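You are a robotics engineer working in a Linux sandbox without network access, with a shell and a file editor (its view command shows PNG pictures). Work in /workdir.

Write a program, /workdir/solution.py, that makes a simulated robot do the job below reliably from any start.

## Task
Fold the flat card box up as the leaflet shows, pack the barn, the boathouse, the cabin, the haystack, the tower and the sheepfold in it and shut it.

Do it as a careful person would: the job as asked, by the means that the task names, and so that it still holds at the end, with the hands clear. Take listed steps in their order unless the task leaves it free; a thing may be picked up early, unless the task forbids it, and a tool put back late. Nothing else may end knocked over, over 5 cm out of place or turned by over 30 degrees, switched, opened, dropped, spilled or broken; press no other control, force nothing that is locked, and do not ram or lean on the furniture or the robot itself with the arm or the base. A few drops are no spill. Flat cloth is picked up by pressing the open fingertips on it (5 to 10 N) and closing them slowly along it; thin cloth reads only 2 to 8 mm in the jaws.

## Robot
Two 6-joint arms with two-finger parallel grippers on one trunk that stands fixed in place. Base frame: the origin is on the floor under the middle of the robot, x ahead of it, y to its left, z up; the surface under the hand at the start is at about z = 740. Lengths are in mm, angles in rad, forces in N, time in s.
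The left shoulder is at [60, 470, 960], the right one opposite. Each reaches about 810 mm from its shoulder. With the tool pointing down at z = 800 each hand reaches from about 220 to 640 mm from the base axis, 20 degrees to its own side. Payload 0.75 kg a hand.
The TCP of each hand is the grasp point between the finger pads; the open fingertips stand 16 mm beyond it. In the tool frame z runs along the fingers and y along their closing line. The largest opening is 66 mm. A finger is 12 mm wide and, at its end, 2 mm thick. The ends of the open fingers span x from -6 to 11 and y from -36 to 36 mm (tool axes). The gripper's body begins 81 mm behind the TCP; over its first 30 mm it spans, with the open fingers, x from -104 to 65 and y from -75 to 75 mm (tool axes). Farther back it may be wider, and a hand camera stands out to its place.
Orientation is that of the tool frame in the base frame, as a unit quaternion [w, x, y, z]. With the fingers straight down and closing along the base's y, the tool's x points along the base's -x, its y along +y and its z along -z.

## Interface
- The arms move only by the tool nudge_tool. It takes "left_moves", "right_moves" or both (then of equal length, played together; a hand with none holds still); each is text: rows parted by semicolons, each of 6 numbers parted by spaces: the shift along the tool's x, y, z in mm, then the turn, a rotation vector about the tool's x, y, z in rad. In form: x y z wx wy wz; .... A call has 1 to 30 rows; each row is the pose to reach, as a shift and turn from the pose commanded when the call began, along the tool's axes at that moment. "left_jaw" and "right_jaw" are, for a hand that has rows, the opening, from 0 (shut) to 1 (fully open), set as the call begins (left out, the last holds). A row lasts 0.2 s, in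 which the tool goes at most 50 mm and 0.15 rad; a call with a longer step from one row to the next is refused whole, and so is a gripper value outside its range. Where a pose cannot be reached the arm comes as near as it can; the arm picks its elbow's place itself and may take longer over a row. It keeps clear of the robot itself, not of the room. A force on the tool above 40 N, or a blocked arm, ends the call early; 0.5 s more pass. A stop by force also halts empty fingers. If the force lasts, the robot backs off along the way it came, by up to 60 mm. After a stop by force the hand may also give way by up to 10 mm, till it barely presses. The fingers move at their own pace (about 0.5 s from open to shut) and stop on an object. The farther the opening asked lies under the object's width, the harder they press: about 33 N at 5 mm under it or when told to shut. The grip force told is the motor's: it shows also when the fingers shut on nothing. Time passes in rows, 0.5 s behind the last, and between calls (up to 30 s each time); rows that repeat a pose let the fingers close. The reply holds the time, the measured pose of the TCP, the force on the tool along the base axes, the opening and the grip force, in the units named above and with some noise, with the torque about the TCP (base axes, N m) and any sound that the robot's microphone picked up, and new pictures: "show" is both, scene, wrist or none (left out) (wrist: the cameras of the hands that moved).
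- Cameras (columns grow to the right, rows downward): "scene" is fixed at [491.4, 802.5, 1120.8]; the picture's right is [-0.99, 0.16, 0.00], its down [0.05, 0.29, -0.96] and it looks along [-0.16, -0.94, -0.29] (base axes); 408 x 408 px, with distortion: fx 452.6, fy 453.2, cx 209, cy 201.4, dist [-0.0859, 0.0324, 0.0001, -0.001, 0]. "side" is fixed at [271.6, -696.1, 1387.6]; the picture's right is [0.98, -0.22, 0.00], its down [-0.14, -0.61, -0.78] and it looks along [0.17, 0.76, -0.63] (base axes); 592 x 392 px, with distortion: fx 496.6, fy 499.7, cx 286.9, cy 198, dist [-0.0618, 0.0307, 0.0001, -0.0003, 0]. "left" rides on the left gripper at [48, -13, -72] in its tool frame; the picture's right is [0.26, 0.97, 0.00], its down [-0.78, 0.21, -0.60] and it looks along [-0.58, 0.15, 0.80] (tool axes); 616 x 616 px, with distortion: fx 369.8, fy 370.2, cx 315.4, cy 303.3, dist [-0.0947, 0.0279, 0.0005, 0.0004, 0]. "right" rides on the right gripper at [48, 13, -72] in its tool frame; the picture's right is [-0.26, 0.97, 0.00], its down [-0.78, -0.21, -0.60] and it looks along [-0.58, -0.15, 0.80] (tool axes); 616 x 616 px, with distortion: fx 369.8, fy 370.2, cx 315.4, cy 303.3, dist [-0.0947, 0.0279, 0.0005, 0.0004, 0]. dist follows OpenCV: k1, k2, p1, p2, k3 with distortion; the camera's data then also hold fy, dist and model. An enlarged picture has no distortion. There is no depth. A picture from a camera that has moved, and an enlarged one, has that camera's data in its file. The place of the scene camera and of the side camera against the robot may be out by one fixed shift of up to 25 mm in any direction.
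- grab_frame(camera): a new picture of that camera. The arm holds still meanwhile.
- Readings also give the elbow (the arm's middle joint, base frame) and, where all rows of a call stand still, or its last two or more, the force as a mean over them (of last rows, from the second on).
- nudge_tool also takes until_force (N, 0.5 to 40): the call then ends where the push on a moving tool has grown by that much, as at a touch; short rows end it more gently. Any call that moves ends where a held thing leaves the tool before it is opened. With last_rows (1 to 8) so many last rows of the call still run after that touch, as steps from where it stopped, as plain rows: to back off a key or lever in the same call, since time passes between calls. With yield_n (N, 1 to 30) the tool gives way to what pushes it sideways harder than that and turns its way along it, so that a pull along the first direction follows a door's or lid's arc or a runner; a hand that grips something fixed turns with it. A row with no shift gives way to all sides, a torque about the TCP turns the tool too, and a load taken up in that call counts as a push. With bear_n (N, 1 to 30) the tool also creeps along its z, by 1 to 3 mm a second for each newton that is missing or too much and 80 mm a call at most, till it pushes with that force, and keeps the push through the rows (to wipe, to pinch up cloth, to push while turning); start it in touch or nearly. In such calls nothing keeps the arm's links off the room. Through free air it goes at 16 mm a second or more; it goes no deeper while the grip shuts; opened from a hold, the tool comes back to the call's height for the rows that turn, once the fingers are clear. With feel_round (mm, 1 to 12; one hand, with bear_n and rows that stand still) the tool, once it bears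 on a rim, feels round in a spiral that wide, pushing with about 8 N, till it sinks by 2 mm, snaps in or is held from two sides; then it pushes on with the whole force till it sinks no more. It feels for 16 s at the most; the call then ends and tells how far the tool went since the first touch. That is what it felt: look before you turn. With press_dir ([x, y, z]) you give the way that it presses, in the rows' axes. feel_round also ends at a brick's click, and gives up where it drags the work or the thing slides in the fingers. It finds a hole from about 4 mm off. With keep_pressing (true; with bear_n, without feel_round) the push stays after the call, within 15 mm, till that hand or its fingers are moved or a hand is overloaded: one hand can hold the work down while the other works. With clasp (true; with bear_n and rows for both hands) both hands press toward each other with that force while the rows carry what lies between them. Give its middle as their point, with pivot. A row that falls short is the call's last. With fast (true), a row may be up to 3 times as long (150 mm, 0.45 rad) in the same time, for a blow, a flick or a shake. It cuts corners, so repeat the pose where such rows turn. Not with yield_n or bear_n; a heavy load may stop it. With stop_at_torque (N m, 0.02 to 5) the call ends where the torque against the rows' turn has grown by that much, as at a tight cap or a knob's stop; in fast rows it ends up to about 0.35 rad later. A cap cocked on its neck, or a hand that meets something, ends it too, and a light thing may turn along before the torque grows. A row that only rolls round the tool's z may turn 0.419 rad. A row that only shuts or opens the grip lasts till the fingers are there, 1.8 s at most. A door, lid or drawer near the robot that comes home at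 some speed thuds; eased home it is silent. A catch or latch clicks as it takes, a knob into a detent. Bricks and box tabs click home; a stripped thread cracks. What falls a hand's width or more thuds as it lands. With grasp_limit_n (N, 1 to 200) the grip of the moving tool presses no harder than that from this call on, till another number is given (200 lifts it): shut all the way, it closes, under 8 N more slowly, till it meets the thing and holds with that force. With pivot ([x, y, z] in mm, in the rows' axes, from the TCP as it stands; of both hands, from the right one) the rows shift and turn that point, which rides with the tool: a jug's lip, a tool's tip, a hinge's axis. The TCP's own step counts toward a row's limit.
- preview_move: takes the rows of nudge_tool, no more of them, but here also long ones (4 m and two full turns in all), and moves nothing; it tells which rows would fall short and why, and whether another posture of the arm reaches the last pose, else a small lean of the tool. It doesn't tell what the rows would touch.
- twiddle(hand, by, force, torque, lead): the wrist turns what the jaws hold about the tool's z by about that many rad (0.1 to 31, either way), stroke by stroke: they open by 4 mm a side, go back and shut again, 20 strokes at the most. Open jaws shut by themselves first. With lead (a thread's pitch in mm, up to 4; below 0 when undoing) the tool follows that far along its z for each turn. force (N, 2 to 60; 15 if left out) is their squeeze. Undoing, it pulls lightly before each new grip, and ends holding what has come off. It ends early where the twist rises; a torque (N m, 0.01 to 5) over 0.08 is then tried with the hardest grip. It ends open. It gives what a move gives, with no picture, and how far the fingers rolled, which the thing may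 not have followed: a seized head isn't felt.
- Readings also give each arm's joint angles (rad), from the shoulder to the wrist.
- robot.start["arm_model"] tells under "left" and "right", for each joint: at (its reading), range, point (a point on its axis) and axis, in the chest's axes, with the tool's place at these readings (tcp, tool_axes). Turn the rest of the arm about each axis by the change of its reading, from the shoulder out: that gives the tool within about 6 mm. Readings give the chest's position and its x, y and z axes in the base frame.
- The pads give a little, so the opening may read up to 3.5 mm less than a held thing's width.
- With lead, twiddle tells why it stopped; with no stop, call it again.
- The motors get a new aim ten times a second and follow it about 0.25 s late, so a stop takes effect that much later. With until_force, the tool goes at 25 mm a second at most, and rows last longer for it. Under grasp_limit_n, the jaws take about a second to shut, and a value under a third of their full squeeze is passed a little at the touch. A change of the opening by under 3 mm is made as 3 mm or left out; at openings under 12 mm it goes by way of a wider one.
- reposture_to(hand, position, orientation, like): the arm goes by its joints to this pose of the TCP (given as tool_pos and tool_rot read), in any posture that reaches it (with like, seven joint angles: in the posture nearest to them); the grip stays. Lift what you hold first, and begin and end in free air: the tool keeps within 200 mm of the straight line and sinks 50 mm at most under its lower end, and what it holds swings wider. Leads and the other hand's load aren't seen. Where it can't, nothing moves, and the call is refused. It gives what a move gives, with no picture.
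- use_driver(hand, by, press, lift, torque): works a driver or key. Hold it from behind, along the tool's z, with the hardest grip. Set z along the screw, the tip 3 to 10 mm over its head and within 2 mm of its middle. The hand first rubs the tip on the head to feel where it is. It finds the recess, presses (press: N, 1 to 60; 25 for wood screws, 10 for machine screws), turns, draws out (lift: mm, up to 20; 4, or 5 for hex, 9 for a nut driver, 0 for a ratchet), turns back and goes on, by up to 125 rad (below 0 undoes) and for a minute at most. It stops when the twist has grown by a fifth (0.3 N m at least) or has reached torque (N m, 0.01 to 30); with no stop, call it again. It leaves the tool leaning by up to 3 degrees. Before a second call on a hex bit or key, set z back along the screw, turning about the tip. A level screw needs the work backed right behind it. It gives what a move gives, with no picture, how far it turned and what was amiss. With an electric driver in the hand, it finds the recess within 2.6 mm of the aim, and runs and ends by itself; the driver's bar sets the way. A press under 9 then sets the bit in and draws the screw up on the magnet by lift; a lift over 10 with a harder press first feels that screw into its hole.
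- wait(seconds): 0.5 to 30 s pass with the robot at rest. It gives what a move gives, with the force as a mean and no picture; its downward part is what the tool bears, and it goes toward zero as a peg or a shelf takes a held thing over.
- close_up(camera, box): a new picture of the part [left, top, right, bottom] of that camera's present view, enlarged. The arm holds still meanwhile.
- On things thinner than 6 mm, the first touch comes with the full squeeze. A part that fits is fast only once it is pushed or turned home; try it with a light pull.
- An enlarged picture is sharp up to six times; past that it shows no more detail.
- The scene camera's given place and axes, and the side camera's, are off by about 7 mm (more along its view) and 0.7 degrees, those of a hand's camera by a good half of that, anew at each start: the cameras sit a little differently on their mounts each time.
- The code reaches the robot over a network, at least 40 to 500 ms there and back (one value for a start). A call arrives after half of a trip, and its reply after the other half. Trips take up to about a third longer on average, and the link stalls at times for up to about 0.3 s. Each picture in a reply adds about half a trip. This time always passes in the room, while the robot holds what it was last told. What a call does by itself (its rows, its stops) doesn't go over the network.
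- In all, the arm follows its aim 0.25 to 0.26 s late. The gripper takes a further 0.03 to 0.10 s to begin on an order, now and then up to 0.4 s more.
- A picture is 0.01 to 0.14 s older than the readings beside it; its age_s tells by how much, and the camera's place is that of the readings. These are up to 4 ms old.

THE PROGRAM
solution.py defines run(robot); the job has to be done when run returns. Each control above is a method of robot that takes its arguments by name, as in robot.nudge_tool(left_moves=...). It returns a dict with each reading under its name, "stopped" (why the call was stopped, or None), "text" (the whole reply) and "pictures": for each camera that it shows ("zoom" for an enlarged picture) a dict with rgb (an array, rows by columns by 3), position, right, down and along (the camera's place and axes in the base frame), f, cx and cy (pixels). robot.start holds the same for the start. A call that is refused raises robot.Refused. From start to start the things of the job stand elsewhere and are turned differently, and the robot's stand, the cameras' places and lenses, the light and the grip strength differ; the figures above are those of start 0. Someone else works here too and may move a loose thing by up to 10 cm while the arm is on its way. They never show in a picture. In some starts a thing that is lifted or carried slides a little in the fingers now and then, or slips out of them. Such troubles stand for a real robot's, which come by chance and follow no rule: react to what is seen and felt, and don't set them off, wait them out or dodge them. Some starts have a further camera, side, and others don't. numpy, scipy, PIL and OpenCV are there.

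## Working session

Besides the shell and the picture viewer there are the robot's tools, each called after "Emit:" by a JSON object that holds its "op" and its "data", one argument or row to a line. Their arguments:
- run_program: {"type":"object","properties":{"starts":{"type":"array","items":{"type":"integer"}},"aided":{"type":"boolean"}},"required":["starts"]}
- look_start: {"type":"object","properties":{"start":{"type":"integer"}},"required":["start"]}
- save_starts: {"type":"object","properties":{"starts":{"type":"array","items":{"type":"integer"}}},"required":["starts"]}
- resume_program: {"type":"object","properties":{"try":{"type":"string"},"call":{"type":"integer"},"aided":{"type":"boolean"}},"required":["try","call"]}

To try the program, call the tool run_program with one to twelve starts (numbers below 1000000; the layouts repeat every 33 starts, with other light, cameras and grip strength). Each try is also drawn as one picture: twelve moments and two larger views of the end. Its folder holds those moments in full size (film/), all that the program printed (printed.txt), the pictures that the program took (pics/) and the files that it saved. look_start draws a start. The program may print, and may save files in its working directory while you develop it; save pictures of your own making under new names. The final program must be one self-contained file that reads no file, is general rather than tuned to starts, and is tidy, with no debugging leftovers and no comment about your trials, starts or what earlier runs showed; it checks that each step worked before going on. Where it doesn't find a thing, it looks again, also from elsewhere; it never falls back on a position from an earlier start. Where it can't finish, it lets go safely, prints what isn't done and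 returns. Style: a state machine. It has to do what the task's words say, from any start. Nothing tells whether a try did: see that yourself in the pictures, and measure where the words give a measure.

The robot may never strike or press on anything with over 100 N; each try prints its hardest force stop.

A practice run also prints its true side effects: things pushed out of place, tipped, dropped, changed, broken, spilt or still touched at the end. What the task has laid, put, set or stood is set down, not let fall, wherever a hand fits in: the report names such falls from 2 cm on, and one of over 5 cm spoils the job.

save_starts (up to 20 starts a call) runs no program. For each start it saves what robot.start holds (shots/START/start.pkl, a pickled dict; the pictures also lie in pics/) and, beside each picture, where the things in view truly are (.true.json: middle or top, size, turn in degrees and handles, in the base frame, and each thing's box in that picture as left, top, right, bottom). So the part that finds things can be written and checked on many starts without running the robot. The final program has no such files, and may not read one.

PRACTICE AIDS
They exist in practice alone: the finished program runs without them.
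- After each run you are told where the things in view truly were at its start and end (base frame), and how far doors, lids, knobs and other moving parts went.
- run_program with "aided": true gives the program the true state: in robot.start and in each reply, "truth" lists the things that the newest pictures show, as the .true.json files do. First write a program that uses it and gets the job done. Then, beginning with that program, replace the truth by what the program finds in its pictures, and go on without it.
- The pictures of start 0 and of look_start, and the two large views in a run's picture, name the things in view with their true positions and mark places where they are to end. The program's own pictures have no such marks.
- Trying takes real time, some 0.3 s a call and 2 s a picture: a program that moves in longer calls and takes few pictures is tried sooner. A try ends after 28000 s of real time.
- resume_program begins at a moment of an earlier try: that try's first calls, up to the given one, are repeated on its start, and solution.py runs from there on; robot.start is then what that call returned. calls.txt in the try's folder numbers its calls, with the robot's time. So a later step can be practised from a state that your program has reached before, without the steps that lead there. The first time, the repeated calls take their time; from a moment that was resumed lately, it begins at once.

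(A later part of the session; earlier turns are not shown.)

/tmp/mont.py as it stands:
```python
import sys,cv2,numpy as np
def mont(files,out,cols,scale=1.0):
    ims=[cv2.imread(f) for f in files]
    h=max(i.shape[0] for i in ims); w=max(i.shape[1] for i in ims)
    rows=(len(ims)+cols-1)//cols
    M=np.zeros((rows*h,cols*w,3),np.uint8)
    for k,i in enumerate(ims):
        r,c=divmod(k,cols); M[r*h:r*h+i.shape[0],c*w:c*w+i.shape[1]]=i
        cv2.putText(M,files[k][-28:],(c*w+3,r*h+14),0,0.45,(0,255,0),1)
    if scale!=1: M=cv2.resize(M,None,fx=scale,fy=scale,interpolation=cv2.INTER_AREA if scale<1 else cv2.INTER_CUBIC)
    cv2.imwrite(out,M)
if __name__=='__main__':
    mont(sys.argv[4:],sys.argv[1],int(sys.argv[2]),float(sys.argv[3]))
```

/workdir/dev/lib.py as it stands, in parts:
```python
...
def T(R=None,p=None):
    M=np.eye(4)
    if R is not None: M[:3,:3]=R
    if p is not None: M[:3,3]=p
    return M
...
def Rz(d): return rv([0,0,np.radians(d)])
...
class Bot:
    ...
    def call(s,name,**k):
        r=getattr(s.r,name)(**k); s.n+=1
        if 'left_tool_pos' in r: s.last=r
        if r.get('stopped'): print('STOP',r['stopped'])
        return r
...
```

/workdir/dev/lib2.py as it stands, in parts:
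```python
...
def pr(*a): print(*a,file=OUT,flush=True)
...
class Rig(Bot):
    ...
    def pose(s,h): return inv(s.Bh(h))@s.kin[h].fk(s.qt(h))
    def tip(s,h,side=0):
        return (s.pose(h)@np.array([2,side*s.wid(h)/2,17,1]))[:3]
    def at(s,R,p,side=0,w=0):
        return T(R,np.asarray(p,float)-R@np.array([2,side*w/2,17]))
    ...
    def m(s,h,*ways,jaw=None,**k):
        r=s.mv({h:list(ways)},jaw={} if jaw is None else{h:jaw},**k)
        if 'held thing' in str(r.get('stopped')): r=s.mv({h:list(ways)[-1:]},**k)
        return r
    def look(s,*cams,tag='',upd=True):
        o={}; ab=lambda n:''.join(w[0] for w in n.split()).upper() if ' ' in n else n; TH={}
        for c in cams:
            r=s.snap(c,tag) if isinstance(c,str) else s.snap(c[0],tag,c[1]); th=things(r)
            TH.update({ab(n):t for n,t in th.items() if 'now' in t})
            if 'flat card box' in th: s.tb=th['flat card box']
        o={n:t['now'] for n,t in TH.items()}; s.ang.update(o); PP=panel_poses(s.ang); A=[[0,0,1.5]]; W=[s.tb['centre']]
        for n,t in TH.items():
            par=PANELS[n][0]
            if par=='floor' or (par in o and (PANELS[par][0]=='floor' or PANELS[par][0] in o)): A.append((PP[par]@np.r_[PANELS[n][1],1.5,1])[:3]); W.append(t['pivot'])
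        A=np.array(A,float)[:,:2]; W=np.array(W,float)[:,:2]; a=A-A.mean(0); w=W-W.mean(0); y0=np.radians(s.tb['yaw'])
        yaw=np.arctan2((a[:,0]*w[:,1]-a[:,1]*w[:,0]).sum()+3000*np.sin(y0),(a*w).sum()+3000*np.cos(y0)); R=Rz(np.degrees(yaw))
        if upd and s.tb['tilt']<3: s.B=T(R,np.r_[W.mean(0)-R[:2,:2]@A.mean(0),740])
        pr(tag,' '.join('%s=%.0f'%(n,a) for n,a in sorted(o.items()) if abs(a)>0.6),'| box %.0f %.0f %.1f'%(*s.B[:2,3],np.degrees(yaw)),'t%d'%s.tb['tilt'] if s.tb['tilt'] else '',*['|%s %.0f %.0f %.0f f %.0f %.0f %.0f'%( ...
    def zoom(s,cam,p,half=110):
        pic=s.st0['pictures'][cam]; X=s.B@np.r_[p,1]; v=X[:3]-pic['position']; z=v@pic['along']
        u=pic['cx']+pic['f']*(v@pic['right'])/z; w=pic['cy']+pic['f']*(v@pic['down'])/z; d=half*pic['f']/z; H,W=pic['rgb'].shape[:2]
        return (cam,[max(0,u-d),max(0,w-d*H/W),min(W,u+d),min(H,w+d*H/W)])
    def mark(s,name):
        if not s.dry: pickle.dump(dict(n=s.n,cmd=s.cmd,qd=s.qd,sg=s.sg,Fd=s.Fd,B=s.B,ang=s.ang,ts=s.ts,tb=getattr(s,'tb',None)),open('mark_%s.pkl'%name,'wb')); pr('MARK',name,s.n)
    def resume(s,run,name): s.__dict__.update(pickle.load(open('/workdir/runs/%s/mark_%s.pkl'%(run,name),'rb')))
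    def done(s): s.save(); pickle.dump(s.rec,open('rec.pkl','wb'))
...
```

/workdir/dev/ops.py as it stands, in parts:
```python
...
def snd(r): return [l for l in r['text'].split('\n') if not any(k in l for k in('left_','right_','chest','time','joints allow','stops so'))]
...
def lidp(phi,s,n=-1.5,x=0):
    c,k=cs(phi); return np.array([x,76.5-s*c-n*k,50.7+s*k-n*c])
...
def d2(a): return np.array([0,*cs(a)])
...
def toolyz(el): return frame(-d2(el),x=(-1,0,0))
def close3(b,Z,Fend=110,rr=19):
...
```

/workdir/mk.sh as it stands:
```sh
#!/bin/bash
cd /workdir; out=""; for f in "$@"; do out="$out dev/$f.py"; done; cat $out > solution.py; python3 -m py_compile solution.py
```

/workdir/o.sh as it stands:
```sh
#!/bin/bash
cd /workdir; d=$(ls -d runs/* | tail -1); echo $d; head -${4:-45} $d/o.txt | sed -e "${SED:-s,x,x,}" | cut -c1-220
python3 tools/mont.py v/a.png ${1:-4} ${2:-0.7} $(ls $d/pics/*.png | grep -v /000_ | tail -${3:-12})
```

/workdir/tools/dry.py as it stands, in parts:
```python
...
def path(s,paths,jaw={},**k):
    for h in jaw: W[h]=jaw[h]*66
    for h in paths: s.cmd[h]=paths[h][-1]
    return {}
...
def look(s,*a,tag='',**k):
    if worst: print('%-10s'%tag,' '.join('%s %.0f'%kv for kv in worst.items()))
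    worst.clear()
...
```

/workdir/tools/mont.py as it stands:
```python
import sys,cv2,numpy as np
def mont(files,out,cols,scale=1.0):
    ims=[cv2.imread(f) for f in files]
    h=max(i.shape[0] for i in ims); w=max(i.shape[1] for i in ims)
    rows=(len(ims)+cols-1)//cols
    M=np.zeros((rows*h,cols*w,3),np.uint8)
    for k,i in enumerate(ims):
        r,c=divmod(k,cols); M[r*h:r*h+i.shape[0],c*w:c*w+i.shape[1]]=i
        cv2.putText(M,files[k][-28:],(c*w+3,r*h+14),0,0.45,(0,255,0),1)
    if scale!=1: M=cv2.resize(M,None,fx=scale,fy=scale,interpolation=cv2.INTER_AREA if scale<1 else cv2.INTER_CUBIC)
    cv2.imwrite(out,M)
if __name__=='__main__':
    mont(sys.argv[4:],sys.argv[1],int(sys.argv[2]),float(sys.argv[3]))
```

View /workdir/v/a.png

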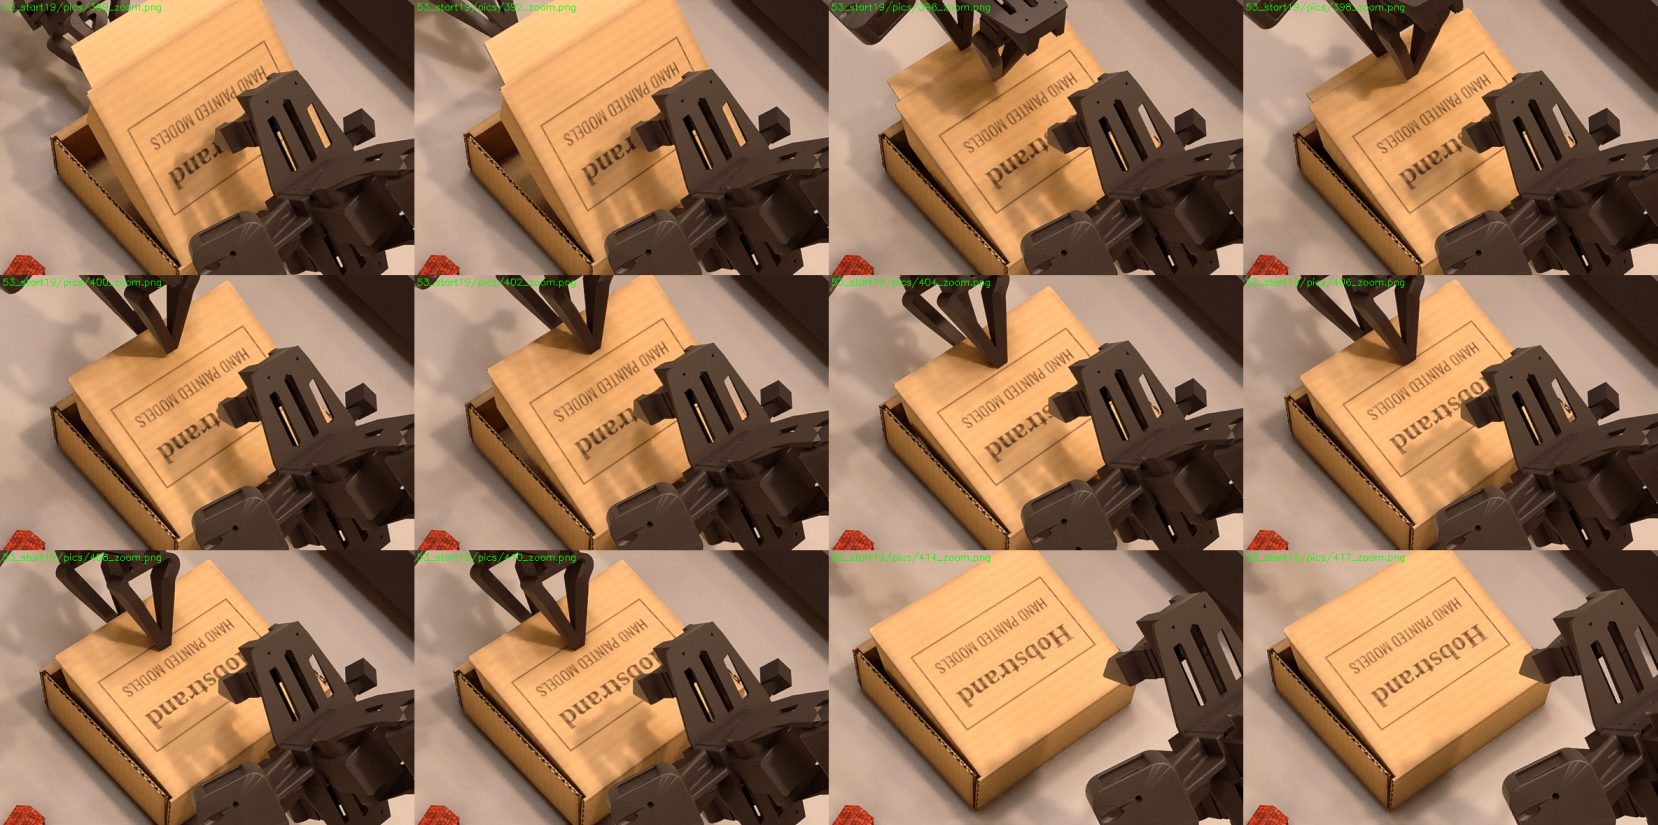

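```bash
cd /workdir; python3 - <<'E'
import pickle,sys
sys.path.insert(0,'tools')
L=pickle.load(open('runs/053_start19/log.pkl','rb'))
for l in L:
    t=l['truth']
    if isinstance(t,dict): t=t.get('things') or [x for v in t.values() for x in (v['things'] if isinstance(v,dict) else v)]
    for x in t:
        if x['name']=='flat card box': print(l['tag'],x['centre'],x['yaw'],x['tilt'],l['last']['left_gripper_width'],l['last']['right_gripper_width'])
E
sed -i "s/'| box %.0f %.0f %.1f'%(\*s.B\[:2,3\],np.degrees(yaw))/'| box %.0f %.0f %.1f'%(*(W.mean(0)-R[:2,:2]@A.mean(0)),np.degrees(yaw))/" dev/lib2.py; grep -c "W.mean(0)-R" dev/lib2.py
```

```text
hold [378.0, -32.0, 742.0] 4.0 0 29.8 25.0
straddle [378.0, -32.0, 741.0] 4.0 0 62.2 25.4
free [377.0, -36.0, 741.0] 4.0 0 61.9 23.1
V [377.0, -35.0, 741.0] 4.0 0 61.7 38.2
F72 [377.0, -35.0, 741.0] 4.0 0 62.2 34.9
F92 [376.0, -36.0, 741.0] 3.0 0 62.4 30.7
F110 [374.0, -38.0, 741.0] 3.0 0 62.4 26.0
in [374.0, -38.0, 742.0] 4.0 0 62.2 26.0
off [376.0, -50.0, 741.0] 4.0 0 61.7 51.7
home [376.0, -50.0, 743.0] 4.0 1 61.7 49.8
home [376.0, -50.0, 744.0] 4.0 2 61.7 48.7
rel [376.0, -76.0, 742.0] 4.0 0 61.7 51.9
rel [376.0, -76.0, 742.0] 4.0 0 61.7 51.9
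2
```

```bash
cd /workdir; cat > dev/e36.py <<'E'
def run(robot):
    b=Rig(robot); b.resume('053_start19','V'); b.B=T(Rz(3.7),[377,-35,740]); Z=b.zoom('side',[0,-20,50],130); rr=17; rs=b.ts['right']
    def V(phi,F,w,f=0,gap=0,back=0):
        crest=lidp(phi,142.9,0); a=180-phi+F; B=crest+rr*d2(a)+1.5*d2(a-90); s=np.linspace(60,143,333); A=np.array([lidp(phi,v) for v in s]); A=A[np.argmin(np.abs(np.linalg.norm(A-B,axis=1)-w))]
        el=90+np.degrees(np.arctan2(A[2]-B[2],A[1]-B[1])); return (b.at(toolyz(el),A+gap*d2(el),rs,w),f*d2(a+90)+1.2*(gap==0)*d2(-90-phi))
    for F,w_,f in((75,33,3),(92,29,4),(104,26,4)):
        b.m('right',V(22,F,w_,f),jaw=w_,step=3,hold=2); b.look(Z,tag='F%d'%F,upd=False)
    b.m('right',*[V(p,104,26,4) for p in(15,9)],step=4,hold=2); b.look(Z,tag='in',upd=False); b.mark('in')
    p=b.tip('right',rs); y=p[1]; pr(p)
    A=lambda z,el,F=0:(b.at(toolyz(el),[0,y,z],rs,26),[0,0,-F])
    b.m('right',A(p[2],105,2),A(p[2]-3,88,3),ang=0.06,hold=2); b.look(Z,tag='off',upd=False)
    r=b.m('right',A(60,88,4),A(52.2,88,5),step=3,hold=3); pr(snd(r)); b.look(Z,tag='home',upd=False); r=b.m('right',A(52.2,88,14),hold=3); pr(snd(r)); b.look(Z,tag='home',upd=False); b.mark('home')
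    P=b.pose('left'); b.m('left',T(None,[0,10,5])@P,T(None,[0,50,70])@P,step=10); b.look(Z,tag='left'); b.m('right',A(52,88)); b.m('right',A(62,88),step=3); b.look(Z,tag='rel');b.m('right',A(150,100)); b.look(Z,tag='rel'); b.call('wait',seconds=20); b.look(Z,tag='rel')
    b.done()
E
./mk.sh lib model lib2 ops e36; python3 tools/dry.py | tail -3
```

```text
left       hands 27 plate 128 table 76 reach 177 q5 71 q5lo 29 q46 104
rel        hands 57 plate 142 table 133 reach 97 q5 41 q5lo 63 q46 128
rel        hands 63 plate 152 table 161 reach 101 q5 41 q5lo 63 q46 129
```

Emit:
{"op": "resume_program", "data": {
  "try": "053_start19",
  "call": 344,
  "aided": true
}}

```text
start 19: the program ran to its end; ended at 762 s after 24 calls; force stops 1, the hardest at 47 N; side effects: none; picture: runs/054_start19/film.png
truly, at the start (base frame, mm): flat card box middle [369.0, -51.0, 741.0], turned 2.0 degrees; barn middle [539.0, -30.0, 752.0], turned 32.0 degrees; flat card box inside top [369.0, -49.0, 743.0], turned 2.0 degrees; boathouse middle [575.0, 189.0, 752.0], turned -65.0 degrees; cabin middle [493.0, -312.0, 751.0], turned 58.0 degrees; haystack middle [578.0, 82.0, 752.0], turned -3.0 degrees; tower middle [577.0, -117.0, 751.0], turned 35.0 degrees; sheepfold middle [568.0, 28.0, 748.0], turned -149.0 degrees; flat card box wall top middle [373.0, -180.0, 741.0], turned to -0.0 degrees (shut 90.0, open 0.0); flat card box front wall middle [372.0, -152.0, 741.0], turned to -0.0 degrees (shut 90.0, open 0.0); flat card box inner wall middle [373.0, -208.0, 741.0], turned to 0.0 degrees (shut 90.0, open 0.0); flat card box right front ear middle [478.0, -150.0, 741.0], turned to -0.0 degrees (shut 90.0, open 0.0); flat card box left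 front ear middle [266.0, -156.0, 741.0], turned to -0.0 degrees (shut 90.0, open 0.0); flat card box lid middle [363.0, 146.0, 741.0], turned to 0.0 degrees (shut 90.0, open 0.0); flat card box left lid wing middle [267.0, 147.0, 741.0], turned to 0.0 degrees (shut 90.0, open 0.0); flat card box back wall middle [366.0, 50.0, 741.0], turned to -0.0 degrees (shut 90.0, open 0.0)
truly, at the end (base frame, mm): flat card box middle [374.0, -38.0, 742.0], turned 2.0 degrees; barn middle [546.0, -29.0, 752.0], turned 27.0 degrees; flat card box inside top [374.0, -36.0, 743.0], turned 2.0 degrees; boathouse middle [575.0, 189.0, 752.0], turned -65.0 degrees; cabin middle [493.0, -312.0, 751.0], turned 58.0 degrees; haystack middle [578.0, 82.0, 752.0], turned -3.0 degrees; tower middle [577.0, -117.0, 751.0], turned 35.0 degrees; sheepfold middle [568.0, 28.0, 748.0], turned -149.0 degrees; flat card box wall top middle [376.0, -111.0, 790.0], turned to 94.0 degrees (shut 90.0, open 0.0); flat card box back wall middle [372.0, 40.0, 766.0], turned to 87.5 degrees (shut 90.0, open 0.0); flat card box lid middle [374.0, -31.0, 789.0], turned to 93.5 degrees (shut 90.0, open 0.0); flat card box left back ear middle [318.0, 34.0, 766.0], turned to 89.4 degrees (shut 90.0, open 0.0); flat card box lid flap middle [376.0, -103.0, 768.0], turned to 86.2 degrees (shut 90.0, open 0.0); flat card box right back ear middle [426.0, 37.0, 766.0], turned to 89.4 degrees (shut 90.0, open 0.0); flat card box inner wall middle [376.0, -107.0, 766.0], turned to 85.2 degrees (shut 90.0, open 0.0); flat card box front wall middle [376.0, -115.0, 766.0], turned to 89.4 degrees (shut 90.0, open 0.0)
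truly, parts that move: flat card box wall top turns from 90 (shut) to 0 (open) degrees: -0 at the start, -0 to 94.9 on the way, 94 at the end; flat card box front wall turns from 90 (shut) to 0 (open) degrees: -0 at the start, -0 to 90.6 on the way, 89.4 at the end; flat card box inner wall turns from 90 (shut) to 0 (open) degrees: 0 at the start, 0 to 87.1 on the way, 85.2 at the end; flat card box right front ear turns from 90 (shut) to 0 (open) degrees: -0 at the start, -0 to -0 on the way, -0 at the end; flat card box left front ear turns from 90 (shut) to 0 (open) degrees: -0 at the start, -0 to -0 on the way, -0 at the end; flat card box lid turns from 90 (shut) to 0 (open) degrees: 0 at the start, 0 to 93.7 on the way, 93.5 at the end; flat card box left lid wing turns from 90 (shut) to 0 (open) degrees: 0 at the start, 0 to 94.9 on the way, 94.7 at the end; flat card box back wall turns from 90 (shut) to 0 (open) degrees: -0 at the start, -0 to 90.7 on the way, 87.5 at the end
STOP stopped in row 4 (right hand): the force on the tool passed its limit at 47 N (the readings are from after the stop); the commanded pose is now the measured one
```

```bash
cd /workdir; ./o.sh 4 0.7 12 40
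```

```text
runs/054_start19
F75 BW=87 FW=90 IW=86 LBE=89 LF=122 RBE=89 WT=94 lid=86 | box 376 -51 4.4  |L 5 34 85 f 0 -0 0 |R 5 -44 67 f -6 -7 27
F92 BW=87 FW=91 IW=86 LBE=89 LF=124 RBE=89 WT=94 lid=85 | box 378 -47 4.6  |L 5 34 85 f -0 -0 1 |R 7 -46 70 f -4 -8 26
F104 BW=87 FW=91 IW=86 LBE=89 LF=127 RBE=89 WT=94 lid=85 | box 379 -44 4.6  |L 5 34 85 f -1 -0 1 |R 9 -46 70 f -4 -8 26
STOP stopped in row 4 (right hand): the force on the tool passed its limit 
in BW=87 FW=89 IW=85 LBE=90 LF=122 RBE=89 WT=94 lid=83 | box 383 -36 4.5  |L -0 35 76 f 1 0 2 |R 14 -40 74 f 1 1 5
MARK in 353
[ 13.7 -40.4  74.2]
off BW=87 FW=89 IW=85 LBE=89 LF=91 RBE=89 WT=94 lid=87 | box 375 -37 1.9  |L -2 35 74 f -0 -0 1 |R -3 -46 66 f -3 -4 0
[]
home BW=88 FW=90 IW=85 LBE=89 LF=86 RBE=89 WT=94 lid=94 | box 375 -37 1.9  |L -3 35 73 f -0 1 1 |R -3 -46 50 f -2 -1 12
[]
home BW=88 FW=90 IW=85 LBE=89 LF=86 RBE=89 WT=94 lid=94 | box 375 -37 1.9  |L -3 35 73 f 0 0 1 |R -3 -45 50 f 2 3 23
MARK home 359
left FW=90 IW=85 LF=86 LLW=95 RLW=98 RS=90 WT=94 lid=94 | box 375 -37 2.0  |L -5 86 142 f 3 -2 -2 |R 1 -43 50 f 2 3 24
rel FW=89 IW=85 LF=86 LLW=95 RLW=98 RS=90 WT=94 lid=94 | box 374 -38 1.7  |L -6 88 143 f 1 -2 -1 |R -1 -44 60 f 0 0 -2
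rel BW=88 FW=89 IW=85 LBE=89 LF=86 RBE=89 WT=94 lid=94 | box 374 -38 1.6  |L -6 88 143 f 1 -2 -2 |R -2 -43 147 f 3 4 0
rel BW=88 FW=89 IW=85 LBE=89 LF=86 RBE=89 WT=94 lid=94 | box 374 -38 1.6  |L -7 89 147 f 2 -0 -1 |R -3 -44 150 f 2 2 0
```

View /workdir/v/a.png

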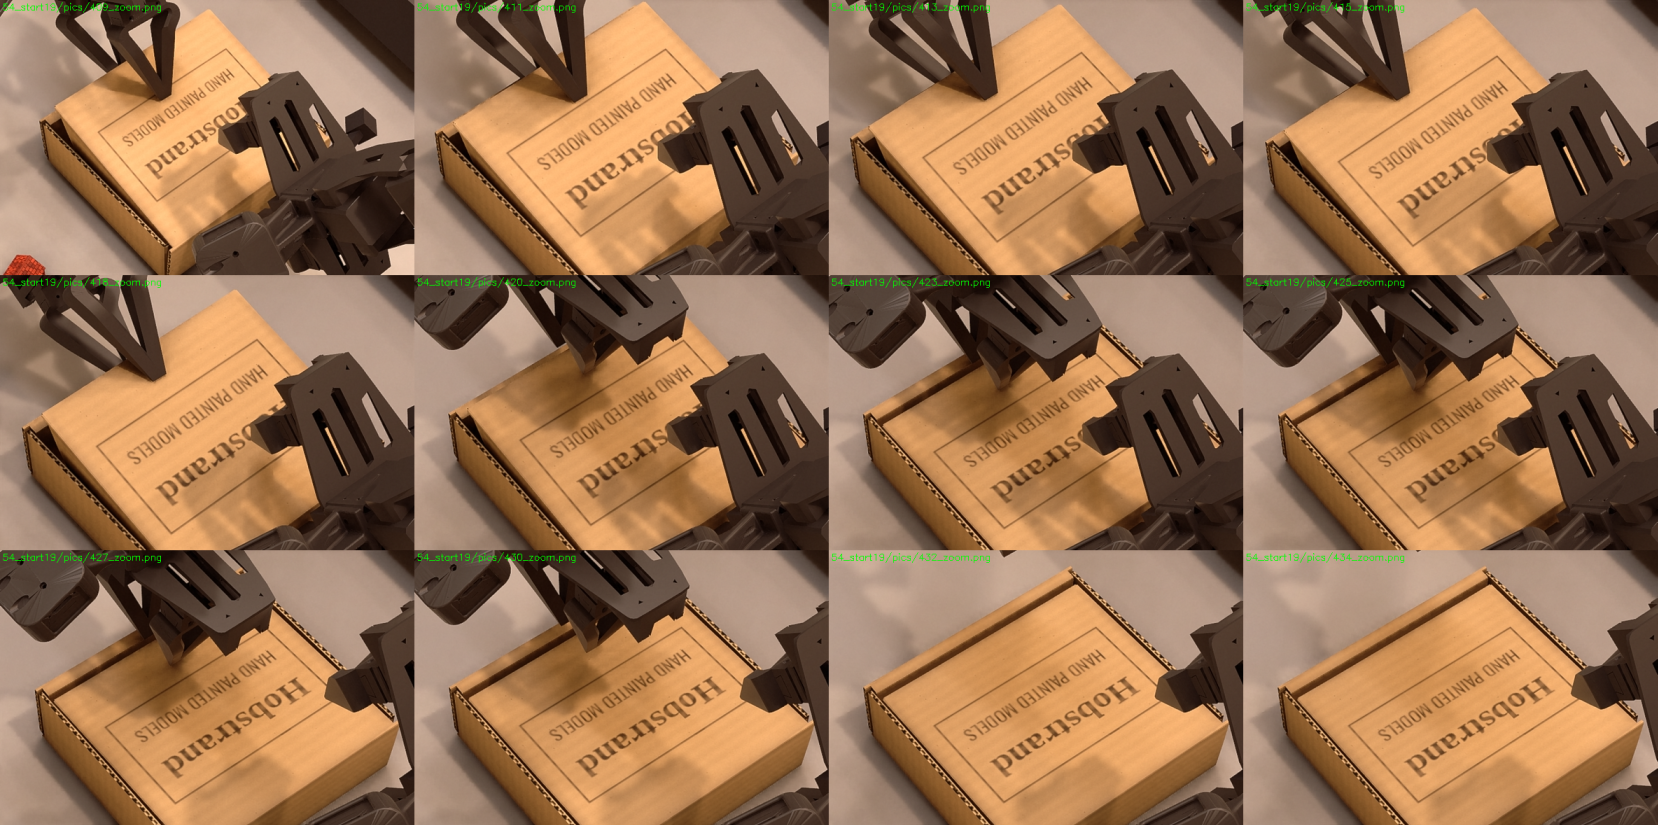

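```bash
cd /workdir
cat tools/common.py | head -40; python3 - <<'E'
import json,glob,numpy as np
np.set_printoptions(precision=0,suppress=True,linewidth=200)
names=['barn','boathouse','cabin','haystack','tower','sheepfold']
for s in range(33):
    th={}
    for f in glob.glob('/workdir/shots/%d/pics/*.true.json'%s):
        t=json.load(open(f)); t=t['things'] if isinstance(t,dict) else t
        for x in t: th[x['name']]=x
    b=th['flat card box']; o='%2d box %d %d %3d |'%(s,*b['centre'][:2],b['yaw'])
    for n in names:
        if n in th:
            c=th[n]['centre']; d=min(np.hypot(c[0]-60,c[1]-y) for y in(470,-470)); o+=' %d,%d(%d)'%(c[0],c[1],d)
        else: o+=' ?'
    print(o)
E
```

```text
import sys; sys.path.insert(0,'/workdir/dev')
from lib import *
def camT(p): 
    R=np.column_stack([p['right'],p['down'],p['along']]); u,_,vt=np.linalg.svd(R); return T(u@vt,p['position'])
def proj(p,C,X):
    X=np.asarray(X,float); Y=(X-C[:3,3])@C[:3,:3]; x=Y[...,0]/Y[...,2]; y=Y[...,1]/Y[...,2]
    d=p.get('dist'); 
    if d is not None:
        r=np.minimum(x*x+y*y,2.5); k=1+d[0]*r+d[1]*r*r
        x,y=x*k+2*d[2]*x*y+d[3]*(r+2*x*x),y*k+d[2]*(r+2*y*y)+2*d[3]*x*y
    return np.stack([p['f']*x+p['cx'],p.get('fy',p['f'])*y+p['cy']],-1)
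def rect(p,C,B,x0,x1,y0,y1,s,z=3):
    xs=np.arange(x0,x1,1/s); ys=np.arange(y1,y0,-1/s); X,Y=np.meshgrid(xs,ys)
    P=np.stack([X,Y,X*0+z],-1)@B[:3,:3].T+B[:3,3]; uv=proj(p,C,P).astype(np.float32)
    return cv2.remap(p['rgb'],uv[...,0],uv[...,1],cv2.INTER_CUBIC)
def plots(series,out='/workdir/v/a.png',W=280,H=240):
    ims=[]
    for x,y in series:
        x=np.asarray(x);y=np.asarray(y); im=np.full((H,W,3),255,np.uint8); x0,x1,y0,y1=min(x.min(),0),max(x.max(),0),min(y.min(),0),max(y.max(),0)
        u=lambda a:int(15+(a-x0)/(x1-x0+1e-9)*(W-30)); v=lambda a:int(H-20-(a-y0)/(y1-y0+1e-9)*(H-40))
        cv2.line(im,(u(0),0),(u(0),H),(200,200,200)); cv2.line(im,(0,v(0)),(W,v(0)),(200,200,200))
        for a,b in zip(x,y): cv2.circle(im,(u(a),v(b)),1,(200,0,0),-1)
        cv2.putText(im,'x %.2f..%.2f y %.2f..%.2f'%(x0,x1,y0,y1),(3,12),0,0.42,(0,0,0)); cv2.rectangle(im,(0,0),(W,H),0); ims.append(im)
    cv2.imwrite(out,np.hstack(ims))
 0 box 306 -4  26 | 461,165(503) 525,-130(576) 565,200(572) 512,82(595) 565,-45(660) 441,-287(422)
 1 box 283 -18  -8 | 558,182(575) 518,-107(584) 563,-70(642) 570,-187(583) 553,-297(522) 525,77(608)
 2 box 300 -103  27 | 482,13(622) 505,-132(558) 502,115(566) 423,57(549) 511,-251(501) 450,-269(438)
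 3 box 288 -17  29 | 522,102(590) 436,-225(448) 404,199(437) 550,-152(584) 574,35(673) 552,-34(657)
 4 box 279 -96 -22 | 543,-32(652) 554,-161(582) 443,-277(428) 563,61(648) 453,-177(490) 481,-98(561)
 5 box 289 58 -13 | 567,186(581) 483,28(611) 457,-118(530) 560,-152(592) 496,86(580) 551,-77(628)
 6 box 333 -61  27 | 543,73(625) 501,170(533) 490,59(594) 552,-81(627) 491,-265(477) 585,-24(688)
 7 box 285 -17  -5 | 497,32(618) 493,155(535) 557,-229(552) 506,-140(554) 409,-296(389) 580,-77(651)
 8 box 335 -37   7 | 565,193(575) 544,-40(647) 512,164(545) 524,-97(595) 583,-223(578) 499,-224(503)
 9 box 298 -15  39 | 470,194(494) 546,135(590) 580,222(576) 574,61(656) 460,75(562) 523,-94(596)
10 box 289 -104   7 | 498,-20(627) 498,120(560) 588,161(611) 475,-212(488) 553,-16(670) 572,-169(593)
11 box 415 -219  26 | 478,9(622) 559,49(652) 443,104(529) 571,-49(662) 612,-276(585) 614,-109(661)
12 box 383 -34   3 | 566,57(653) 581,-50(669) 560,119(610) 566,204(571) 548,-189(563) 478,-300(451)
13 box 349 -4 -11 | 594,213(592) 590,-82(656) 537,254(523) 539,-19(657) 588,42(679) 551,-194(563)
14 box 310 17  33 | 425,215(445) 564,-40(662) 494,41(610) 442,-177(481) 489,151(534) 516,-142(561)
15 box 325 -50 -18 | 559,76(635) 533,-132(581) 543,172(567) 490,-193(511) 548,-14(667) 492,-69(589)
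16 box 313 -130   6 | 528,86(605) 544,207(550) 532,27(647) 564,-88(632) 502,-115(566) 474,-328(437)
17 box 396 -165  28 | 563,-101(623) 557,-19(671) 472,94(557) 578,141(613) 623,-176(635) 632,-330(588)
18 box 341 11  32 | 597,-26(696) 420,196(452) 353,-287(345) 602,-168(620) 581,-300(548) 464,-204(483)
19 box 369 -51   2 | 539,-30(650) 575,189(586) 493,-312(460) 578,82(647) 577,-117(626) 568,28(673)
20 box 358 -140  21 | 578,159(604) 516,-31(632) 421,150(482) 554,65(638) 591,-197(597) 535,-268(516)
21 box 279 45 -16 | 526,205(536) 516,135(565) 582,-108(635) 551,82(625) 421,-176(465) 546,-35(652)
22 box 297 130 -21 | 516,185(537) 483,-44(600) 587,-135(624) 587,309(551) 545,-211(549) 514,36(628)
23 box 281 -33   0 | 510,-43(620) 458,100(543) 441,159(491) 536,26(650) 502,-128(558) 417,-232(429)
24 box 282 -93  -4 | 474,-94(559) 554,105(614) 581,-67(658) 456,32(590) 478,-196(499) 576,-133(616)
25 box 289 12  34 | 551,33(657) 567,245(554) 620,-179(631) 414,186(453) 477,52(590) 513,-74(601)
26 box 336 44   3 | 550,62(637) 575,-102(632) 510,-174(538) 509,195(526) 564,128(609) 559,-30(665)
27 box 322 -15  10 | 522,105(588) 546,171(570) 551,305(517) 496,25(622) 514,-156(552) 557,-8(678)
28 box 356 -119  -1 | 564,125(610) 590,21(694) 712,216(699) 604,-64(678) 569,-186(582) 534,3(665)
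29 box 279 4  21 | 495,109(565) 421,114(507) 459,-164(502) 468,208(484) 537,-56(631) 535,28(648)
30 box 301 20  38 | 396,166(453) 549,17(666) 533,-304(501) 493,-159(533) 512,-80(596) 502,77(591)
31 box 326 25  21 | 531,36(640) 588,-58(669) 464,-194(489) 590,100(646) 482,129(542) 479,-334(440)
32 box 285 -104   0 | 524,24(643) 479,127(541) 511,-198(526) 550,131(595) 536,-255(522) 558,-136(599)
```

```bash
cd /workdir; cat tools/flatfit.py; ls shots/0/pics; cat shots/0/pics/000_left.json; python3 -c "
import json;t=json.load(open('shots/0/pics/000_left.true.json'));t=t['things'] if isinstance(t,dict) else t
for x in t[:12]: print(x)" | cut -c1-330
```

```text
from common import *
from scipy.optimize import least_squares
from scipy.ndimage import map_coordinates
HALF=np.array([(26,-178.5),(28,-181),(59,-181),(61,-178.5),(74,-178.5),(77,-132.4),(77,-125.6),(81.5,-125.6),(81.5,-74),(83,-74),(83,-131),(118,-131),(128,-112),(129,-73.3),(130.5,-73.3),(130.5,73.3),(129,73.3),(129,109),(120,128.5),(85,128.5),(85,74),(81.5,74),(81.5,125.7),(78,125.7),(78,130),(88,133),(99,142),(110,158),(119,176),(119,245),(79,260),(79,268.6),(74,268.6),(63,309)],float)
SLOT=np.array([(26,-72.5),(26,-68),(62,-68),(62,-72.5)],float)
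def loops(H=HALF,S=SLOT):
    return [np.vstack([H,(H*[-1,1])[::-1]]),S,(S*[-1,1])[::-1]]
def samples(Ls,step=3,minlen=8):
    P=[];N=[];I=[]
    for k,Lp in enumerate(Ls):
        for i in range(len(Lp)):
            a,b=Lp[i],Lp[(i+1)%len(Lp)]; l=np.linalg.norm(b-a)
            if l<minlen: continue
            n=max(1,int(l/step)); t=(b-a)/l
            for s in (np.arange(n)+.5)/n:
                if min(s,1-s)*l<1.5: continue
                P.append(a+s*(b-a)); N.append([t[1],-t[0]]); I.append((k,i,s))
    return np.array(P),np.array(N),I
def cardness(rgb):
    f=cv2.GaussianBlur(rgb.astype(np.float32),(0,0),0.8); return f[...,0]-f[...,2], f
def masks(p):
    c,f=cardness(p['rgb']); s=c/(f[...,0]+8); dark=f.max(2)<85
    return s,dark,f
def fit(p,C,B,H=HALF,S=SLOT,coarse=True):
    s,dark,f=masks(p); card=((s>0.33)&~dark&(f[...,1]>0.62*f[...,0])&(s<0.62)).astype(np.uint8)
    big=cv2.morphologyEx(dark.astype(np.uint8),cv2.MORPH_OPEN,np.ones((13,13))); big=cv2.dilate(big,np.ones((9,9)))
    card=cv2.morphologyEx(card,cv2.MORPH_CLOSE,np.ones((7,7)))
    P,N,I=samples(loops(H,S)); W=np.c_[P,np.full(len(P),3)]@B[:3,:3].T+B[:3,3]; WN=np.c_[N,N[:,0]*0]@B[:3,:3].T
    outer=np.array([(i[0]==0) and not(80<abs(q[0])<86 and abs(q[1])<126) for i,q in zip(I,P)])
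    h,w=s.shape
    def ok(uv,C): 
        m=(uv[:,0]>3)&(uv[:,0]<w-4)&(uv[:,1]>3)&(uv[:,1]<h-4)&((W-C[:3,3])@C[:3,2]>20)
        m[m]=big[uv[m,1].astype(int),uv[m,0].astype(int)]==0; return m
    if coarse:
        sc=np.where(big>0,0,np.where(card>0,1.,-1.)).astype(np.float32); sc=cv2.GaussianBlur(sc,(0,0),3)
        best=[]
        for a in np.arange(-9,9.1,1.5):
         for b in np.arange(-9,9.1,1.5):
          for c in np.arange(-8,8.1,2):
            C1=C@T(cv2.Rodrigues(np.radians([a,b,c]))[0]); 
            g=lambda X:map_coordinates(sc,proj(p,C1,X)[:,::-1].T,order=0)
            best.append(((g(W[outer][::3]-7*WN[outer][::3])-g(W[outer][::3]+7*WN[outer][::3])).sum(),a,b,c))
        _,a,b,c=max(best); C=C@T(rv(np.radians([a,b,c])))
    c=f[...,0]-f[...,2]
    for rad in ((20,12,8,5,3,2.5,2.5) if coarse else (3,2.5,2.5)):
        uv=proj(p,C,W); m=ok(uv,C)
        if rad>4: m&=outer
        d=proj(p,C,W+WN*0.5)-uv; t=proj(p,C,W+np.cross(WN,[0,0,1])*0.5)-uv; n=np.c_[t[:,1],-t[:,0]]; n/=np.linalg.norm(n,axis=1)[:,None]; n*=np.sign((n*d).sum(1))[:,None]
        o=np.arange(-rad-1,rad+1.01,0.5); Q=uv[m,None]+n[m,None]*o[None,:,None]
        v=map_coordinates(c,[Q[...,1],Q[...,0]],order=1,mode='nearest'); g=v[:,:-4]-v[:,4:]; k=g[:,1:-1].argmax(1)+1; r=np.arange(len(k))
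        g0,g1,g2=g[r,k-1],g[r,k],g[r,k+1]; off=o[k+2]+0.5*np.clip(0.5*(g0-g2)/np.minimum(g0-2*g1+g2,-1e-6),-1,1)
        good=g1>12; idx=np.where(m)[0][good]; tg=uv[idx]+n[idx]*off[good,None]
        facing=((C[:3,3]-W[idx])*WN[idx]).sum(1)/np.abs(C[2,3]-743)
        wt=np.where(facing>0.15,0.3,1)
        fn=lambda x:((proj(p,C@T(rv(x[:3]/300),x[3:]),W[idx])-tg)*n[idx]).sum(1)*wt
        sol=least_squares(fn,np.zeros(6),loss='cauchy',f_scale=max(0.5,rad/6)); C=C@T(rv(sol.x[:3]/300),sol.x[3:])
    return C,dict(I=[I[i] for i in idx],tg=tg,n=n[idx],wt=wt,res=sol.fun,W=W[idx],J=sol.jac)
000_left.json
000_left.png
000_left.true.json
000_right.json
000_right.png
000_right.true.json
000_scene.json
000_scene.png
000_scene.true.json
000_side.json
000_side.png
000_side.true.json
{"position": [223.3, 92.9, 1135.0], "right": [-0.2554, 0.9668, 0.0123], "down": [0.7806, 0.1986, 0.5926], "along": [0.5705, 0.1609, -0.8054], "f": 369.8, "cx": 315.4, "cy": 303.3, "fy": 370.2, "dist": [-0.0947, 0.0279, 0.0005, 0.0004, 0], "model": "radial", "age_s": 0.055}{'name': 'flat card box', 'centre': [306.0, -4.0, 741.0], 'size': [163.0, 153.0, 3.0], 'yaw': 26.0, 'tilt': 0, 'foot_top_z': [740.0, 743.0], 'box': [63, 0, 282, 208]}
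{'name': 'barn', 'centre': [461.0, 165.0, 752.0], 'size': [38.0, 24.0, 24.0], 'yaw': 174.0, 'tilt': 0, 'foot_top_z': [740.0, 764.0], 'box': [300, 267, 330, 305]}
{'name': 'flat card box inside', 'top': [305.0, -3.0, 743.0], 'size': [136.0, 116.0], 'yaw': 26.0}
{'name': 'boathouse', 'centre': [525.0, -130.0, 752.0], 'size': [34.0, 22.0, 24.0], 'yaw': 114.0, 'tilt': 0, 'foot_top_z': [740.0, 764.0]}
{'name': 'cabin', 'centre': [565.0, 200.0, 751.0], 'size': [28.0, 20.0, 22.0], 'yaw': 87.0, 'tilt': 0, 'foot_top_z': [740.0, 762.0], 'box': [310, 340, 334, 361]}
{'name': 'haystack', 'centre': [512.0, 82.0, 752.0], 'size': [28.0, 28.0, 24.0], 'yaw': 174.0, 'tilt': 0, 'foot_top_z': [740.0, 764.0], 'box': [232, 296, 254, 319]}
{'name': 'tower', 'centre': [565.0, -45.0, 751.0], 'size': [30.0, 24.0, 22.0], 'yaw': 71.0, 'tilt': 0, 'foot_top_z': [740.0, 762.0]}
{'name': 'sheepfold', 'centre': [441.0, -287.0, 748.0], 'size': [34.0, 24.0, 17.0], 'yaw': 175.0, 'tilt': 0, 'foot_top_z': [740.0, 757.0]}
{'name': 'flat card box back wall', 'centre': [261.0, 87.0, 741.0], 'moves': 'turns', 'axis': [0.9, 0.44, 0.0], 'pivot': [272.0, 64.0, 741.0], 'now': -0.0, 'shut_open': [90.0, 0.0], 'box': [223, -15, 326, 182]}
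{'name': 'flat card box wall top', 'centre': [363.0, -120.0, 741.0], 'moves': 'turns', 'axis': [-0.9, -0.44, 0.0], 'pivot': [362.0, -117.0, 741.0], 'now': -0.0, 'shut_open': [90.0, 0.0], 'box': [14, 72, 106, 214]}
{'name': 'flat card box inner wall', 'centre': [375.0, -144.0, 741.0], 'handles': [[383.0, -159.0, 741.0]], 'moves': 'turns', 'axis': [-0.9, -0.44, 0.0], 'pivot': [365.0, -123.0, 741.0], 'now': -0.0, 'shut_open': [90.0, 0.0], 'box': [-6, 74, 101, 220]}
{'name': 'flat card box front wall', 'centre': [351.0, -95.0, 741.0], 'moves': 'turns', 'axis': [-0.9, -0.44, 0.0], 'pivot': [340.0, -73.0, 741.0], 'now': -0.0, 'shut_open': [90.0, 0.0], 'box': [16, 52, 148, 213]}
```

```bash
cd /workdir; python3 tools/mont.py v/a.png 6 0.45 $(for s in 0 1 2 3 4 5 6 7 8 9 10 11 12 13 14 15 16 17 18 20 21 22 23 24; do echo shots/$s/pics/000_right.png; done)
```

```text
(no output)
```

View /workdir/v/a.png

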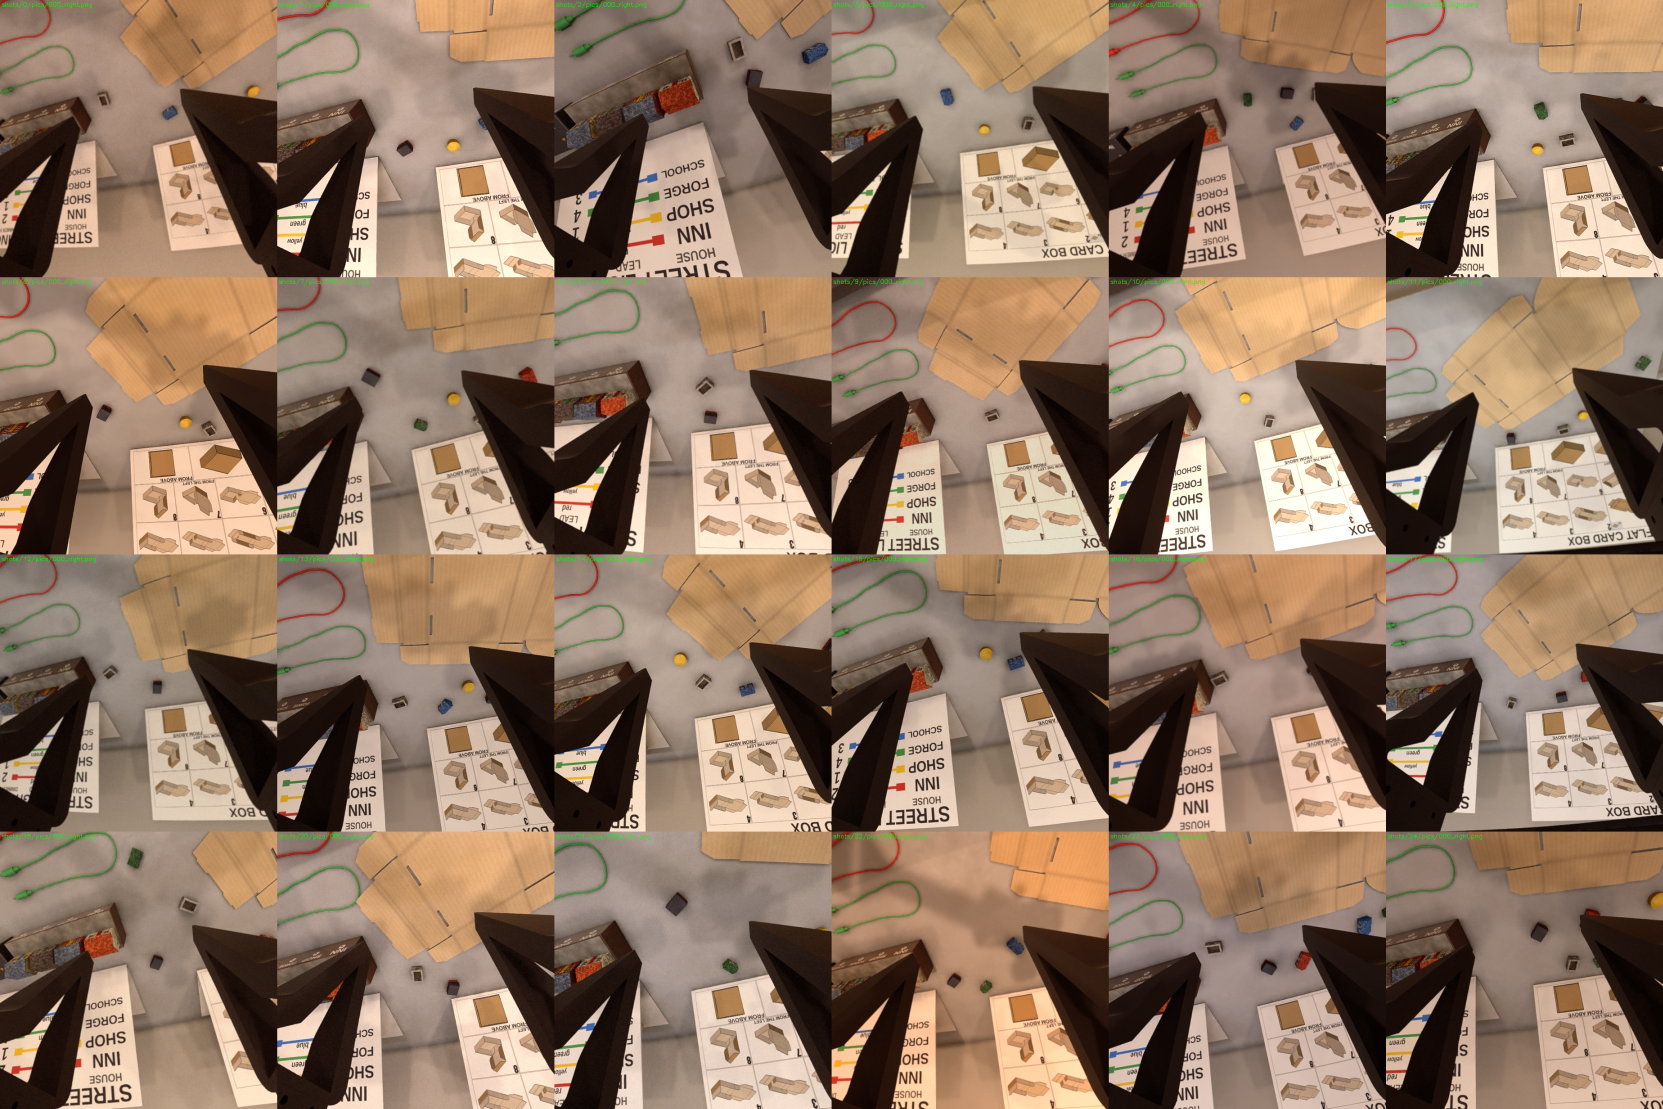

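```bash
cd /workdir; python3 - <<'E'
import json,glob,numpy as np,collections,pickle
D=collections.defaultdict(list)
for s in range(33):
    th={}
    for f in glob.glob('/workdir/shots/%d/pics/*.true.json'%s):
        t=json.load(open(f)); t=t['things'] if isinstance(t,dict) else t
        for x in t: th[x['name']]=x
    for n,x in th.items():
        if n.startswith('flat card') : continue
        c=x.get('centre') or x.get('top')
        if 'size' in x:
            a=np.radians(x.get('yaw',0)); e=np.abs([[np.cos(a),np.sin(a)],[np.sin(a),np.cos(a)]])@np.array(x['size'][:2])/2
            D[n].append([c[0]-e[0],c[0]+e[0],c[1]-e[1],c[1]+e[1],x.get('foot_top_z',[0,c[2]])[1],*(x['size']+[0])[:3]])
        else: D[n].append([c[0],c[0],c[1],c[1],c[2],0,0,0])
for n,v in D.items():
    v=np.array(v); print('%-28s n%2d xmin %4d..%4d ymax %4d..%4d top %d size'%(n,len(v),v[:,0].min(),v[:,0].max(),v[:,3].min(),v[:,3].max(),v[:,4].max()),v[:,5:].min(0),v[:,5:].max(0))
P=[pickle.load(open('/workdir/shots/%d/start.pkl'%s,'rb')) for s in range(40)]
np.set_printoptions(precision=2,suppress=True)
for k in('left_tool_pos','right_tool_pos','left_tool_rot','right_tool_rot'):
    v=np.array([p[k] for p in P]); print(k,v.min(0),v.max(0))
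for c in('left','right','scene'):
    v=np.array([[p['pictures'][c]['f'],p['pictures'][c]['cx'],p['pictures'][c]['cy'],*p['pictures'][c]['rgb'].shape[:2],*p['pictures'][c]['position']] for p in P]); print(c,v.min(0),v.max(0))
print(sum('side' in p['pictures'] for p in P), P[0]['pictures']['left'].keys())
E
```

```text
barn                         n33 xmin  373.. 577 ymax  -81.. 237 top 764 size [38. 24. 24.] [38. 24. 24.]
boathouse                    n33 xmin  400.. 570 ymax -213.. 257 top 764 size [34. 22. 24.] [34. 22. 24.]
cabin                        n33 xmin  335.. 696 ymax -294.. 322 top 762 size [28. 20. 22.] [28. 20. 22.]
haystack                     n33 xmin  397.. 584 ymax -194.. 327 top 764 size [28. 28. 24.] [28. 28. 24.]
tower                        n33 xmin  389.. 608 ymax -281.. 168 top 762 size [30. 24. 22.] [30. 24. 22.]
sheepfold                    n33 xmin  402.. 611 ymax -316..  95 top 757 size [34. 24. 17.] [34. 24. 17.]
green lead                   n 3 xmin  323.. 323 ymax -408..-408 top 742 size [0. 0. 0.] [0. 0. 0.]
red jack plug                n 1 xmin  243.. 243 ymax -429..-429 top 753 size [12. 12. 50.] [12. 12. 50.]
left_tool_pos [260.8  32.1 971. ] [ 436.5  701.3 1074.4]
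right_tool_pos [ 281.6 -694.8  969. ] [ 437.1  -68.6 1073.1]
left_tool_rot [-0.01 -0.    1.   -0.01] [-0.    0.    1.    0.01]
right_tool_rot [-0.01 -0.    1.   -0.01] [-0.    0.    1.    0.01]
left [ 369.8  315.4  303.3  616.   616.   212.5   17.6 1043.2] [ 369.8  315.4  303.3  616.   616.   389.9  691.1 1146.7]
right [ 369.8  315.4  303.3  616.   616.   233.4 -684.3 1041.5] [ 369.8  315.4  303.3  616.   616.   389.2  -54.7 1145.7]
scene [ 341.8  209.   201.4  408.   408.    71.6 -796.1 1042.6] [ 500.   209.   201.4  408.   408.   698.8 1052.2 1378.9]
40 dict_keys(['position', 'right', 'down', 'along', 'f', 'cx', 'cy', 'fy', 'dist', 'model', 'age_s', 'rgb'])
```

```bash
cd /workdir; python3 - <<'E'
import cv2,numpy as np
rows=[]
for cam in('left','right'):
    r=[]
    for s in(0,4,11,22):
        im=cv2.imread('shots/%d/pics/000_%s.png'%(s,cam)); r.append(cv2.resize((255*(im/255.)**0.55).astype(np.uint8),(410,410),interpolation=cv2.INTER_AREA))
    rows.append(np.hstack(r))
cv2.imwrite('v/a.png',np.vstack(rows))
E
```

```text
(no output)
```

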